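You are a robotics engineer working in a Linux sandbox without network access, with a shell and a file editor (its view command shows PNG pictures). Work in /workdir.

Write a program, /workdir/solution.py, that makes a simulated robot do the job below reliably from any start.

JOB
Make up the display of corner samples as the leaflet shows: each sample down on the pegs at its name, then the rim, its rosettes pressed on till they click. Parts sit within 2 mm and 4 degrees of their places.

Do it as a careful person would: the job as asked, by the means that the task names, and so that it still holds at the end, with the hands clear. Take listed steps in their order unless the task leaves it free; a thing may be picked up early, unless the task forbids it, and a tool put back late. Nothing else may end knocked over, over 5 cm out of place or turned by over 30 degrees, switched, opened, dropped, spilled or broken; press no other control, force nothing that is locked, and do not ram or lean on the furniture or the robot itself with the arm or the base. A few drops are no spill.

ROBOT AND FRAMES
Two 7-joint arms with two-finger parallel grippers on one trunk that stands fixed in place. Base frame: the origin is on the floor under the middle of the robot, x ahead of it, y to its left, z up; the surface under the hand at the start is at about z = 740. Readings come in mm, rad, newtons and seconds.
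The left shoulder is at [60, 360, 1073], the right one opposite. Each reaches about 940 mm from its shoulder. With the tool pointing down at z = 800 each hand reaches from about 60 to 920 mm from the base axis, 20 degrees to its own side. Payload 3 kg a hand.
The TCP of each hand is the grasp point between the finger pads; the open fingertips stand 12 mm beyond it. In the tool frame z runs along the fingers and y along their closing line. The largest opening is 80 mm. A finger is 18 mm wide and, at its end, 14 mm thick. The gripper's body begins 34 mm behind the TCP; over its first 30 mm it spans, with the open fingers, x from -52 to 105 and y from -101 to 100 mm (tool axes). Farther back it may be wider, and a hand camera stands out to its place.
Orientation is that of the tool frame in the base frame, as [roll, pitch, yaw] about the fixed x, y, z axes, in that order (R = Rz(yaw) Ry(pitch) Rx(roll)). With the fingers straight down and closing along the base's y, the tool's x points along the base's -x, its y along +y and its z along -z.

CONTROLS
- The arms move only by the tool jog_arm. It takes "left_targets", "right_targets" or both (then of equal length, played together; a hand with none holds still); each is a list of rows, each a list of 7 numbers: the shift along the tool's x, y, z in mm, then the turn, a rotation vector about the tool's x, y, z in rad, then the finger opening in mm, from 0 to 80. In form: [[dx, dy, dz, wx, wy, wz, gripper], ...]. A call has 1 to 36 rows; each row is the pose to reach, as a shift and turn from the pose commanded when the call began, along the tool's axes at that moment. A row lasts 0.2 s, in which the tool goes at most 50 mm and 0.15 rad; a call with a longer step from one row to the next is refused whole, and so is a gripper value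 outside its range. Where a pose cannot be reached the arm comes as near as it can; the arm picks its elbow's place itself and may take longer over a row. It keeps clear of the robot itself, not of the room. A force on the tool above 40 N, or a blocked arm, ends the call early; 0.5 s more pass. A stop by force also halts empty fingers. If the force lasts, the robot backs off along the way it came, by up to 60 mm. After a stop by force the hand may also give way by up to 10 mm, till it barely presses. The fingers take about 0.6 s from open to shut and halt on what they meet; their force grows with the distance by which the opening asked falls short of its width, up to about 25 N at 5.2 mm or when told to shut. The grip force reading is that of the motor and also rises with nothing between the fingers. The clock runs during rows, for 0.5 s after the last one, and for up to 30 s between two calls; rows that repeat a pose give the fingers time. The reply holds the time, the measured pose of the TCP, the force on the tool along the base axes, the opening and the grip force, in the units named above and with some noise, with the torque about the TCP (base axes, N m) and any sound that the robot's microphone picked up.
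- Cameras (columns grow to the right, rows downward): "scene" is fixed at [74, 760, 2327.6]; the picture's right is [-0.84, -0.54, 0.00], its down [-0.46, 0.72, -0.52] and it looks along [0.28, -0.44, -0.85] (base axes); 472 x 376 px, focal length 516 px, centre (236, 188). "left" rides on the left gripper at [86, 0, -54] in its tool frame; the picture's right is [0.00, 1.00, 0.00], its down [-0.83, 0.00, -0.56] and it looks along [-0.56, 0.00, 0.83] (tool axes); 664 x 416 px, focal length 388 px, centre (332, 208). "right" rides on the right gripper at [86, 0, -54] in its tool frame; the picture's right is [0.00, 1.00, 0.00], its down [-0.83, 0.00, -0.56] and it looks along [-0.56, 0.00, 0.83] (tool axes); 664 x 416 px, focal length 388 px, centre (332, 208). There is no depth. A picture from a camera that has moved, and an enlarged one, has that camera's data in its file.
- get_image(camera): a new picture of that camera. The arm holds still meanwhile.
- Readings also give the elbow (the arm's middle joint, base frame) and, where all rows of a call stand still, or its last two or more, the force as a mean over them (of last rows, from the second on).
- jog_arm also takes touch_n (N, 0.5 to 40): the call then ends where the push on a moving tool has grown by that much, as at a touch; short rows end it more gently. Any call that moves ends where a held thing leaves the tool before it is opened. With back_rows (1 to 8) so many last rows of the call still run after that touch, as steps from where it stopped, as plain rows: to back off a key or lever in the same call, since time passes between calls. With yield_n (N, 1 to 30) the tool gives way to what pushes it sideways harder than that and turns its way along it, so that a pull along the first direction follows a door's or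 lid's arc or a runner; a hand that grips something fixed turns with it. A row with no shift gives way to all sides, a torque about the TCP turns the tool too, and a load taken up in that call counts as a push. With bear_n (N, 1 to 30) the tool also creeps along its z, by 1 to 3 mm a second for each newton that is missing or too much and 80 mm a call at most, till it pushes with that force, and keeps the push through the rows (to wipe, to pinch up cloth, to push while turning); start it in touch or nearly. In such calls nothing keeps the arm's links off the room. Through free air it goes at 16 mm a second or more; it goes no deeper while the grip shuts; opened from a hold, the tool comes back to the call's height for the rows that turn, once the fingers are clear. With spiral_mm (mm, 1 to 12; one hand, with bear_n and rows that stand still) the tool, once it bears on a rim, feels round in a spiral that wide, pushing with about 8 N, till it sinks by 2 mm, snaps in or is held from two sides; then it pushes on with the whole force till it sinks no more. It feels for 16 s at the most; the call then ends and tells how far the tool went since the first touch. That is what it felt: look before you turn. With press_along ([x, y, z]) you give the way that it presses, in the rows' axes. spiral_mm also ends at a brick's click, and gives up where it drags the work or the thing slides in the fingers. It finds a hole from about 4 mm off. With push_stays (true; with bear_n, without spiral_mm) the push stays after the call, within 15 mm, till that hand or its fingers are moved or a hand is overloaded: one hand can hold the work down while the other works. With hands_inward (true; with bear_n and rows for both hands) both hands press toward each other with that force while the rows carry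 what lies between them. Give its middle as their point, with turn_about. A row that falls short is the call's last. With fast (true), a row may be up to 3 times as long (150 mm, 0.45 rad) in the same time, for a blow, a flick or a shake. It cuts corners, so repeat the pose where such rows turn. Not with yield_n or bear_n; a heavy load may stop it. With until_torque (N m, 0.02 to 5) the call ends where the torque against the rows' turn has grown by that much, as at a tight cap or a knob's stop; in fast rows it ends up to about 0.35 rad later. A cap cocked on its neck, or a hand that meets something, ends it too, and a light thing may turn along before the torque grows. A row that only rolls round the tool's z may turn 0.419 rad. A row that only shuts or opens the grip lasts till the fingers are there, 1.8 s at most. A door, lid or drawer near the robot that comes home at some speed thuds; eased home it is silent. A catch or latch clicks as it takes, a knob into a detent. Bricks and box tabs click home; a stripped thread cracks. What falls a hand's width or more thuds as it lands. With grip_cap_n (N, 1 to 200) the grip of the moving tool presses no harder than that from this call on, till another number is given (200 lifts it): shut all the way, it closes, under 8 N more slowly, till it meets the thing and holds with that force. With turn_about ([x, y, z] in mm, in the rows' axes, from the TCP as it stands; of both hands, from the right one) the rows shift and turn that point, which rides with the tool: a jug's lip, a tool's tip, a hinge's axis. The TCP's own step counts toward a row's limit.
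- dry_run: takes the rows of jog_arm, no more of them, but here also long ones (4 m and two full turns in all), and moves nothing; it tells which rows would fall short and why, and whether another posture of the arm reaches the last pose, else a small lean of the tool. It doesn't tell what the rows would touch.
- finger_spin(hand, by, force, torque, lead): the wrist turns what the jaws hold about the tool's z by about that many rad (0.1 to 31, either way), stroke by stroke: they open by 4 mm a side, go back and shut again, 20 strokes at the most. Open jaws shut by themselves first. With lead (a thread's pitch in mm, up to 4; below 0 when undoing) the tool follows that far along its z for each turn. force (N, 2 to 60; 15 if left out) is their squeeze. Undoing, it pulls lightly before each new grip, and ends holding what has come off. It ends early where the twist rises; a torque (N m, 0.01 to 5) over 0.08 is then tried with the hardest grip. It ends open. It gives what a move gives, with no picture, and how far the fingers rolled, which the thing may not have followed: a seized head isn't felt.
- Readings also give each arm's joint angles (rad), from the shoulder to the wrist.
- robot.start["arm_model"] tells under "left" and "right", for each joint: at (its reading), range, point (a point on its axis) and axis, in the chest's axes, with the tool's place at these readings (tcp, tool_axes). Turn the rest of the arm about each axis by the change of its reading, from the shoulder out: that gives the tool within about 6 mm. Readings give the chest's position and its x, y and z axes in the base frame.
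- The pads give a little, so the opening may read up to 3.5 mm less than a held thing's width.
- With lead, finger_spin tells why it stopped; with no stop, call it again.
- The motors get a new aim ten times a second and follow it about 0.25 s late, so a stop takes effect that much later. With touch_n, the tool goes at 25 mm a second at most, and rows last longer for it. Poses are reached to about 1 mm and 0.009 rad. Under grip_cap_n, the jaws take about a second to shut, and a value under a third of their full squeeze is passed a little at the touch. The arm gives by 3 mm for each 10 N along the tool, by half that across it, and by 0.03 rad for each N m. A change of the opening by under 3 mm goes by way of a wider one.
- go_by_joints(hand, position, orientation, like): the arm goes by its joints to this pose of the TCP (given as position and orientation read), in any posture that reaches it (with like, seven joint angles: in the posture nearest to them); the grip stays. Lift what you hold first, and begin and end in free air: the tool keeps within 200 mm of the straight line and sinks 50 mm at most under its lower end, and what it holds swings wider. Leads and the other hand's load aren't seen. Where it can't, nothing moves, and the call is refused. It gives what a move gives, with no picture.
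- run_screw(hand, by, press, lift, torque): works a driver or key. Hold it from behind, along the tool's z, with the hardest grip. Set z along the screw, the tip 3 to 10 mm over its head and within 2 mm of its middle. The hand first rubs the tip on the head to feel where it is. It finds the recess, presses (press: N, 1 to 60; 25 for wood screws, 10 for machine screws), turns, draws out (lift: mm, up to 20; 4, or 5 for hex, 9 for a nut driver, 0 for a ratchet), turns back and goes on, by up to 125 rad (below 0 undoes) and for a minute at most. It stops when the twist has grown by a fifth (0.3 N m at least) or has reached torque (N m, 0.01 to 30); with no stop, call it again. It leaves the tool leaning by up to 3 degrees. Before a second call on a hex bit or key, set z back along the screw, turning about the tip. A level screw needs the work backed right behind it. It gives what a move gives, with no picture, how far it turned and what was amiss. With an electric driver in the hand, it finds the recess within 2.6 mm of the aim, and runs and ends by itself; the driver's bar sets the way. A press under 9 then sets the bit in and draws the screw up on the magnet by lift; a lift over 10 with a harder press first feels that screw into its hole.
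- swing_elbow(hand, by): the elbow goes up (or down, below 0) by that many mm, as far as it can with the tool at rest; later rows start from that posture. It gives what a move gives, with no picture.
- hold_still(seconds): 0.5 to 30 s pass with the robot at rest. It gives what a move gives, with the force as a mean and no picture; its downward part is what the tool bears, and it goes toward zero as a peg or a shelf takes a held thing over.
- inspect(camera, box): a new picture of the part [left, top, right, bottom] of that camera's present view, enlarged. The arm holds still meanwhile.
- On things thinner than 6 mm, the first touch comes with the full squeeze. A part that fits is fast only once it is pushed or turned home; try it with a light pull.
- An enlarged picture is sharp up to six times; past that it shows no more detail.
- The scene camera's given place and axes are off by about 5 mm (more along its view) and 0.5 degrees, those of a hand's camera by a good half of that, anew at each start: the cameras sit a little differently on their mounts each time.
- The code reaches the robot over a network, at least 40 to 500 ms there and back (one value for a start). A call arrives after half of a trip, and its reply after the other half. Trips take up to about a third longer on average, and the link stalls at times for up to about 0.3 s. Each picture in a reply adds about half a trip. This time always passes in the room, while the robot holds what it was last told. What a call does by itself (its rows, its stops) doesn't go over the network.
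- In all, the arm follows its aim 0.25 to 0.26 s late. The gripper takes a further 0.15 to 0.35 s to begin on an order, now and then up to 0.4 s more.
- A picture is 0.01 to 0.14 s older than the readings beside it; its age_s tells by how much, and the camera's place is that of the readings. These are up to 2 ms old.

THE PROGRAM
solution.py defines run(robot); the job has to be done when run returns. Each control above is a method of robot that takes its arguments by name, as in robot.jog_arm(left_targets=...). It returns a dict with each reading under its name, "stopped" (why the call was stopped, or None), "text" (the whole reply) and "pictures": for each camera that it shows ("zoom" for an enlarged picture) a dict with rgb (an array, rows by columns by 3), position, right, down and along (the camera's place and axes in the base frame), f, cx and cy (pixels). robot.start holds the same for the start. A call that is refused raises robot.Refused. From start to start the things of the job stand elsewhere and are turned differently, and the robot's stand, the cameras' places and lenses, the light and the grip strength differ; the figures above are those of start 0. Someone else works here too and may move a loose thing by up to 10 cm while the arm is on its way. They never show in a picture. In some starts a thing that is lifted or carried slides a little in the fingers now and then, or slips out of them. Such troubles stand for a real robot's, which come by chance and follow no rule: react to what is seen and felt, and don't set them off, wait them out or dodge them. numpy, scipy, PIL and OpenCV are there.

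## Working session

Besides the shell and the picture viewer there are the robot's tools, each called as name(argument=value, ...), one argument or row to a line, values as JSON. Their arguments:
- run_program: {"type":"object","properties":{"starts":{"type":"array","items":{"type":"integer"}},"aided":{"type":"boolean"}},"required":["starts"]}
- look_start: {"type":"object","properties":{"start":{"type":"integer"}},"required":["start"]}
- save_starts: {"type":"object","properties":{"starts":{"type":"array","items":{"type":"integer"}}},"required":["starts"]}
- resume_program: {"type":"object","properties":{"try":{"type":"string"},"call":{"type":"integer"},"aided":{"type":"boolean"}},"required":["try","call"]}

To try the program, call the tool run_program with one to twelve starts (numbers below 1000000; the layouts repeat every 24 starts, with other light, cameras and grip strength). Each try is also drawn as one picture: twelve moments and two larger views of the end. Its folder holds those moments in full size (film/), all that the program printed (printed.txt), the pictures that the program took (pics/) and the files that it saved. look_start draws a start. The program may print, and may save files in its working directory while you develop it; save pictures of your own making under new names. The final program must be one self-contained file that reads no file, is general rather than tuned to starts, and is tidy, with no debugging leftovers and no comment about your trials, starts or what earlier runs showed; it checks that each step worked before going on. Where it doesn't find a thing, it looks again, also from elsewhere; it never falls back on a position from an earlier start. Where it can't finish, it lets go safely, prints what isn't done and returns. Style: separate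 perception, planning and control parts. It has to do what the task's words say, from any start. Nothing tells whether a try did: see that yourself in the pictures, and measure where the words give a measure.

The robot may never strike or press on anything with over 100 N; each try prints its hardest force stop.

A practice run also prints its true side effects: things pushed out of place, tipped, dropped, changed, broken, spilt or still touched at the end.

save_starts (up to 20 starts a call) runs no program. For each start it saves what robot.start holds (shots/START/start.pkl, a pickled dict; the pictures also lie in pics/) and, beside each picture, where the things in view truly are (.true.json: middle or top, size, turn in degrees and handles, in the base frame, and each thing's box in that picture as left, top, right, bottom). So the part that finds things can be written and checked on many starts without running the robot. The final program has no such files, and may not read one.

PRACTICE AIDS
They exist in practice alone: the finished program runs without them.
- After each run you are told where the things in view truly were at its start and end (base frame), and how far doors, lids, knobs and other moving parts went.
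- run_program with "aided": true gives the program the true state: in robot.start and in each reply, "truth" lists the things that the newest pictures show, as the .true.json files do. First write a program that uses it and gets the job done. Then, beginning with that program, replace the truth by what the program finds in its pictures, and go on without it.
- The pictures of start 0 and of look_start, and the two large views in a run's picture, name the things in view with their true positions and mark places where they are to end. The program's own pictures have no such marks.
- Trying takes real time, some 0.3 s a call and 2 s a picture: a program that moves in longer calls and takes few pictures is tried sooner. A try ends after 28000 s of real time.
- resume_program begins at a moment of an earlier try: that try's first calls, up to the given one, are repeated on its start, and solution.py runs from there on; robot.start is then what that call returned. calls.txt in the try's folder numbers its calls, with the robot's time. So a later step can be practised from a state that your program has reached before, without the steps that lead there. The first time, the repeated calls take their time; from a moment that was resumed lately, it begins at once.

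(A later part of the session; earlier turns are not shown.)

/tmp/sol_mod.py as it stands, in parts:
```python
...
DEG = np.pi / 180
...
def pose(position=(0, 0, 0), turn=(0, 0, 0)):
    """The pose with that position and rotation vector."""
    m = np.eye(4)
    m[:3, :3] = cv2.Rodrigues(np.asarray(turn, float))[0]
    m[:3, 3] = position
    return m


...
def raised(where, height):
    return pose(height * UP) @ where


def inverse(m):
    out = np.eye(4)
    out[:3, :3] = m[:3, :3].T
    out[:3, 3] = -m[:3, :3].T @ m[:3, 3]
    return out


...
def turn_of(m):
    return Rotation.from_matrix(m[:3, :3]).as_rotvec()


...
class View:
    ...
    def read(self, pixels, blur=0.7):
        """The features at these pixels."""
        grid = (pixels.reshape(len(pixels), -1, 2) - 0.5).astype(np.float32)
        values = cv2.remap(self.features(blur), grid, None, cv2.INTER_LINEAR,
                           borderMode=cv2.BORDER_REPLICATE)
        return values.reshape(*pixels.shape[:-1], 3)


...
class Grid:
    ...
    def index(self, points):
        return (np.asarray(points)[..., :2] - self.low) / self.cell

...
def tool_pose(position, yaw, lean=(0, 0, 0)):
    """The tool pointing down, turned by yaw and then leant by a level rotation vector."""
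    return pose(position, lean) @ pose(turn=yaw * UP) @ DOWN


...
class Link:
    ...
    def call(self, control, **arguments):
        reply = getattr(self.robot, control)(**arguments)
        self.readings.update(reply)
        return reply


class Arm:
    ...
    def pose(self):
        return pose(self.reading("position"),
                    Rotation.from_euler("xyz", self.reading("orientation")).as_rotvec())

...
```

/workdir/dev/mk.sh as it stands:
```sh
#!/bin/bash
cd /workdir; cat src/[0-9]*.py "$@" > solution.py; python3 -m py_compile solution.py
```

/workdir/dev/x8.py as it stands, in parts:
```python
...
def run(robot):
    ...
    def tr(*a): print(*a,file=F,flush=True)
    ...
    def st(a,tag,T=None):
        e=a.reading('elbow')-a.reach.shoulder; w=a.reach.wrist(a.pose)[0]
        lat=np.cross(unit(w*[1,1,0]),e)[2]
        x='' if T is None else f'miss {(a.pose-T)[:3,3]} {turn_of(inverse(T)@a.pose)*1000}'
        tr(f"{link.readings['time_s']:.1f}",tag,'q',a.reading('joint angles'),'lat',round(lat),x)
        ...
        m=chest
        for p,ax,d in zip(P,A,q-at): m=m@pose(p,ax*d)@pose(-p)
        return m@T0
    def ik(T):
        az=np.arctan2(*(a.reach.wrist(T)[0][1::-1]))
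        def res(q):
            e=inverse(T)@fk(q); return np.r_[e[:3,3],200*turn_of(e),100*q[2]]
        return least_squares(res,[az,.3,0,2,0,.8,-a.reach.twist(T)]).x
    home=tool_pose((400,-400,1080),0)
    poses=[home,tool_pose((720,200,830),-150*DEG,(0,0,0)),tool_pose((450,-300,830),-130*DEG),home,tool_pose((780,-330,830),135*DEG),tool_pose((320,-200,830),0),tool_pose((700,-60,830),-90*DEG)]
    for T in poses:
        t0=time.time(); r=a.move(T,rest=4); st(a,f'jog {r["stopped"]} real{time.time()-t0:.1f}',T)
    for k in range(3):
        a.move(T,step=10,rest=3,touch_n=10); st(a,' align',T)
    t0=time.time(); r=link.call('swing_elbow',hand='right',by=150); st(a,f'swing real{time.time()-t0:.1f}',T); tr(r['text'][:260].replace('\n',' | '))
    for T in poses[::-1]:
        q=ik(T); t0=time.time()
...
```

run_program(
  starts=[3],
)

```text
start 3: the program ran to its end; ended at 131 s after 45 calls; force stops 0; side effects: none; picture: runs/020_start3/film.png
truly, at the start (base frame, mm): gold corner sample middle [573.0, 214.0, 761.0], turned 135.0 degrees; black corner sample middle [679.0, -346.0, 760.0], turned 135.0 degrees; red corner sample middle [709.0, 214.0, 761.0], turned 135.0 degrees; white corner sample middle [770.0, -346.0, 761.0], turned 135.0 degrees; green corner sample middle [542.0, -346.0, 760.0], turned 135.0 degrees; brown corner sample middle [664.0, 214.0, 761.0], turned 135.0 degrees; blue corner sample middle [633.0, -346.0, 761.0], turned 135.0 degrees; silver corner sample middle [527.0, 214.0, 761.0], turned 135.0 degrees; orange corner sample middle [588.0, -346.0, 760.0], turned 135.0 degrees; purple corner sample middle [755.0, 214.0, 761.0], turned 135.0 degrees; beige corner sample middle [724.0, -346.0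, 760.0], turned 135.0 degrees; pink corner sample middle [618.0, 214.0, 761.0], turned 135.0 degrees; short rim rail middle [556.0, 326.0, 758.0], turned -174.0 degrees; long rim rail middle [680.0, -441.0, 758.0], turned 0.0 degrees; short rim rail middle [675.0, 452.0, 747.0], turned 23.0 degrees; long rim rail middle [680.0, -489.0, 758.0], turned 0.0 degrees
truly, at the end (base frame, mm): gold corner sample middle [573.0, 214.0, 761.0], turned 135.0 degrees; black corner sample middle [679.0, -346.0, 760.0], turned 135.0 degrees; red corner sample middle [709.0, 214.0, 761.0], turned 135.0 degrees; white corner sample middle [770.0, -346.0, 761.0], turned 135.0 degrees; green corner sample middle [542.0, -346.0, 760.0], turned 135.0 degrees; brown corner sample middle [664.0, 214.0, 761.0], turned 135.0 degrees; blue corner sample middle [633.0, -346.0, 761.0], turned 135.0 degrees; silver corner sample middle [527.0, 214.0, 761.0], turned 135.0 degrees; orange corner sample middle [588.0, -346.0, 760.0], turned 135.0 degrees; purple corner sample middle [755.0, 214.0, 761.0], turned 135.0 degrees; beige corner sample middle [724.0, -346.0, 760.0], turned 135.0 degrees; pink corner sample middle [618.0, 214.0, 761.0], turned 135.0 degrees; short rim rail middle [556.0, 326.0, 758.0], turned -174.0 degrees; long rim rail middle [680.0, -441.0, 758.0], turned 0.0 degrees; short rim rail middle [675.0, 452.0, 747.0], turned 23.0 degrees; long rim rail middle [680.0, -489.0, 758.0], turned 0.0 degrees
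```

```bash
cd /workdir && sed -E 's/ +/ /g' runs/020_start3/trace.txt
```

```text
4.8 jog None real1.5 q [ 0.04 -0.66 -0.14 2.67 -0.1 1.13 -0.03] lat -29 miss [ 0.5 0. -3.5] [ 0.41 -0. -0.59]
11.8 jog None real5.0 q [ 0.62 1.31 0.2 0.53 -0.2 1.32 -2.61] lat -2 miss [-30.2 -54.7 24.2] [ -2.41 4.69 333.6 ]
16.5 jog None real3.1 q [-0.59 0.15 0.67 2.74 -0.3 0.3 -3.65] lat -37 miss [-2.3 -1.7 -3.7] [ 1.59 -0. -1.34]
24.9 jog None real4.8 q [-1.06 -0.96 0.79 2.62 0.63 1.36 -0.69] lat 215 miss [-0.4 -0.9 0.3] [ 0.41 -0. -3.59]
30.3 jog None real3.1 q [-2.52 -1.04 2.34 1.42 0.8 1.03 -2.7 ] lat 114 miss [-1.7 -3. -1.3] [-4.58 -3.02 6.59]
35.6 jog None real3.3 q [-0.72 -0.66 1.63 2.89 1.32 0.68 -0.32] lat 213 miss [ 0.9 0.2 -1. ] [-1.6 -5. -1.6]
39.8 jog None real2.2 q [-1.92 -1.25 1.99 1.46 1.18 1.22 1.48] lat 167 miss [-0.9 -0.2 -0.9] [ 3.59 -2. 1.8 ]
41.3 align q [-1.92 -1.25 1.99 1.46 1.18 1.22 1.48] lat 166 miss [ 0. -0.6 0.5] [ 3.59 -2. 1.8 ]
42.8 align q [-1.92 -1.25 1.99 1.46 1.18 1.21 1.48] lat 167 miss [ 0.3 -0.1 0.3] [-3.6 4. 1.8]
44.4 align q [-1.92 -1.25 1.99 1.46 1.18 1.21 1.47] lat 166 miss [0.3 0.6 0.5] [-3.58 3.01 -7.2 ]
46.2 swing real1.1 q [-2.36 -0.84 2.72 1.52 0.41 0.86 1.77] lat 66 miss [0.6 0.1 0.4] [-5.58 2.02 -8.2 ]
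time_s: 46.2 | left_position: [397.9, 398.7, 1078.5] | left_orientation: [3.142, 0.0, -3.142] | left_contact_force: [0.2, -0.8, -0.2] | left_ft_torque: [0.05, -0.01, -0.01] | left_finger_gap: 79.8 | left_gripper_force: 0.1 | left_joint angles: [0.019, -0.674, -0.122, 2.672,
refused it found no way there; nothing moved [ 0.44 0.78 0. 1.54 -0. 0.82 2.01]
52.3 joints None real3.1 dq0.06 q [ 0.5 -0.09 0.06 3.01 0.01 0.21 0.56] lat 3 miss [-0.1 0.4 -0.1] [ 1.6 -2. 3.59]
57.0 joints None real2.6 dq0.03 q [ 0.02 0.83 0.03 1.45 -0.03 0.86 -2.3 ] lat -5 miss [ 0.1 -0.2 -0.2] [-1.59 -2. -0.4 ]
60.9 joints None real3.2 dq0.00 q [-0.12 -0.66 -0. 2.67 -0. 1.14 -0.11] lat -1 miss [-0.4 -0.3 -0.3] [-0.59 2. 1.59]
66.7 joints None real3.2 dq0.78 q [-0.63 0.14 0.72 2.73 -0.31 0.32 -3.64] lat -37 miss [ 0.3 0.2 -0.2] [-1.59 -4. 1.66]
refused it found no way there; nothing moved [ 0.7 1.38 -0. 0.47 -0. 1.15 -2.96]
72.6 joints None real2.8 dq0.00 q [-0.12 -0.66 -0. 2.66 -0. 1.14 -0.12] lat -3 miss [-0.3 -0.3 -0.2] [-1.59 2. -1.59]
time_s: 72.6 | left_position: [397.7, 398.9, 1078.5] | left_orientation: [3.142, 0.0, -3.142] | left_contact_force: [0.4, 0.0, -0.5] | left_ft_torque: [0.0, 0.0, 0.02] | left_finger_gap: 79.8 | left_gripper_force
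78.7 L q [ 0.22 0.44 -0.03 2.28 0.02 0.42 -0.52] lat -3 miss [2.4 0.4 1.8] [-5.6 -4. -1.55]
 [-0.7 0. 1.2] [ 3.59 -0. -1.54] 1.1
 [ 0.3 -0.2 -0.7] [ 3.59 -0. -1.54] 0.7
 [ 0.2 -0.3 0.4] [-8.61 4.97 6.48] 1.0
 [-0.9 -0.2 0.4] [ 3.59 -0. -1.54] 0.9
94.3 L q [-0.41 0.53 0.55 2.25 -0.58 0.5 -3.33] lat 91 miss [-0.4 -0.8 -0.7] [-1.59 -3. -1.4 ]
 [-0.1 0.4 0.4] [-1.59 -3. -1.4 ] 1.1
 [ 0.3 -0.3 0.5] [ 3.6 9. -1.41] 0.7
 [0. 0.5 0.3] [-3.58 -4.01 6.59] 0.8
 [-0.6 -0.8 -0.4] [ 5.59 -0. -1.4 ] 0.7
113.8 L q [0.34 0.06 0.07 3. 0. 0.08 1.97] lat 2 miss [-0.7 0.8 0.1] [-3.59 3. 1.21]
 [0.1 0.6 0.3] [-3.59 3. 1.21] 0.6
 [-0.7 -0.3 0.6] [ 4.59 -1.99 2.21] 0.8
 [ 0.6 0.5 -0.6] [ 4.59 -1.99 2.21] 1.1
 [-0.4 -0.5 -0.5] [-3.58 3.01 -6.79] 0.8
hold10 5.1954264640808105
pic 0.7590317726135254
```

```bash
cd /workdir && python3 - <<'EOF'
s=open('dev/x8.py').read()
i=s.index('    home=tool_pose')
s=s[:i]+'''    def gj(T):
        t0=link.readings['time_s']
        r=link.call('go_by_joints',hand='right',position=T[:3,3].tolist(),orientation=Rotation.from_matrix(T[:3,:3]).as_euler('xyz').tolist(),like=ik(T).tolist())
        aim[0]=T; rep(f'gj {link.readings["time_s"]-t0:.1f}s',T)
    def rep(tag,T): tr(tag,(a.pose-T)[:3,3].round(1),(turn_of(inverse(T)@a.pose)*1000).round())
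    aim=[None]
    def jog(ps,**k):
        rows=[[*map(float,np.r_[st[:3,3],turn_of(st)]),80.] for st in [inverse(aim[0])@p for p in ps]]
        link.call('jog_arm',right_targets=rows,**k); aim[0]=ps[-1]
    for T in (tool_pose((700,-100,830),-90*DEG),tool_pose((420,-250,830),100*DEG,(0.1,0.2,0))):
        gj(T); jog([T]*3); rep(' still',T)
        for k in (1,-1,2,-2):
            K=T@pose((k,k,-2),np.array([12,12,12])*k/1000)
            jog([K,K,T,T,T]); rep(f' kick{k}',T)
        U=T@pose((0.6,-0.6,0.5),(.004,-.004,.004))
        jog([U]*4); rep(' small',U)
        jog([raised(T,-3*k) for k in range(1,8)]+[raised(T,-21)]*2); rep(' down',raised(T,-21))
        jog([raised(T,-21)]*3); rep(' still',raised(T,-21))
        gj(T@pose((0,0,0),(0,0,.05))); gj(T@pose((60,0,0),(0,0,.3)))
        jog([aim[0]@pose((0,0,-10))]*4); rep(' up',aim[0])
'''
open('dev/x9.py','w').write(s)
EOF
dev/mk.sh dev/x9.py
```

```text
(no output)
```

run_program(
  starts=[3],
)

```text
start 3: the program ran to its end; ended at 47 s after 25 calls; force stops 0; side effects: none; picture: runs/021_start3/film.png
truly, at the start (base frame, mm): gold corner sample middle [573.0, 214.0, 761.0], turned 135.0 degrees; black corner sample middle [679.0, -346.0, 760.0], turned 135.0 degrees; red corner sample middle [709.0, 214.0, 761.0], turned 135.0 degrees; white corner sample middle [770.0, -346.0, 761.0], turned 135.0 degrees; green corner sample middle [542.0, -346.0, 760.0], turned 135.0 degrees; brown corner sample middle [664.0, 214.0, 761.0], turned 135.0 degrees; blue corner sample middle [633.0, -346.0, 761.0], turned 135.0 degrees; silver corner sample middle [527.0, 214.0, 761.0], turned 135.0 degrees; orange corner sample middle [588.0, -346.0, 760.0], turned 135.0 degrees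; purple corner sample middle [755.0, 214.0, 761.0], turned 135.0 degrees; beige corner sample middle [724.0, -346.0, 760.0], turned 135.0 degrees; pink corner sample middle [618.0, 214.0, 761.0], turned 135.0 degrees; short rim rail middle [556.0, 326.0, 758.0], turned -174.0 degrees; long rim rail middle [680.0, -441.0, 758.0], turned 0.0 degrees; short rim rail middle [675.0, 452.0, 747.0], turned 23.0 degrees; long rim rail middle [680.0, -489.0, 758.0], turned 0.0 degrees
truly, at the end (base frame, mm): gold corner sample middle [573.0, 214.0, 761.0], turned 135.0 degrees; black corner sample middle [679.0, -346.0, 760.0], turned 135.0 degrees; red corner sample middle [709.0, 214.0, 761.0], turned 135.0 degrees; white corner sample middle [770.0, -346.0, 761.0], turned 135.0 degrees; green corner sample middle [542.0, -346.0, 760.0], turned 135.0 degrees; brown corner sample middle [664.0, 214.0, 761.0], turned 135.0 degrees; blue corner sample middle [633.0, -346.0, 761.0], turned 135.0 degrees; silver corner sample middle [527.0, 214.0, 761.0], turned 135.0 degrees; orange corner sample middle [588.0, -346.0, 760.0], turned 135.0 degrees; purple corner sample middle [755.0, 214.0, 761.0], turned 135.0 degrees; beige corner sample middle [724.0, -346.0, 760.0], turned 135.0 degrees; pink corner sample middle [618.0, 214.0, 761.0], turned 135.0 degrees; short rim rail middle [556.0, 326.0, 758.0], turned -174.0 degrees; long rim rail middle [680.0, -441.0, 758.0], turned 0.0 degrees; short rim rail middle [675.0, 452.0, 747.0], turned 23.0 degrees; long rim rail middle [680.0, -489.0, 758.0], turned 0.0 degrees
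```

```bash
cd /workdir && sed -E 's/ +/ /g' runs/021_start3/trace.txt
```

```text
gj 3.1s [ 0.2 0.5 -0.2] [-4. -0. 2.]
 still [-0.3 0.1 0.1] [-6. 0. -0.]
 kick1 [-0.3 -1.1 -0.1] [-4. 0. -1.]
 kick-1 [-0.2 -0.8 0.2] [-6. 0. -1.]
 kick2 [-0.7 0. -0.4] [2. 2. 4.]
 kick-2 [0.5 0.5 0.4] [-2. -3. -3.]
 small [-0.5 0.3 1. ] [-6. 0. 2.]
 down [0.5 0.2 0.4] [-2. -4. 6.]
 still [0.5 0.2 0.5] [-2. -4. 6.]
gj 1.1s [ 0.2 0.4 -0.5] [ 1. -3. -3.]
gj 1.8s [ 0.3 -0.1 0.4] [ 6. -2. -5.]
 up [-0.4 -1.2 0.2] [ 4. -2. -5.]
gj 6.1s [-0.2 -0.3 0.4] [1. 0. 2.]
 still [-0.2 -0.2 0.3] [ 2. -1. 4.]
 kick1 [0.9 0.1 0. ] [-1. -2. 1.]
 kick-1 [-0.4 -0.6 0.1] [ 1. -2. 1.]
 kick2 [-0.7 -0.6 -0.3] [ 1. -2. 1.]
 kick-2 [-0.9 -0.7 -0.2] [-0. -1. 4.]
 small [-0.6 0.3 -0.5] [-4. 3. -0.]
 down [ 0.4 1.5 -0.1] [-0. -1. 4.]
 still [0.4 1.5 0. ] [-0. -1. 4.]
gj 1.1s [-0.3 0.1 -0.4] [-2. 2. -2.]
gj 1.2s [-0.3 -0.3 -0.5] [-3. -0. 5.]
 up [-0.2 -0.4 0.7] [-3. 0. 1.]
```

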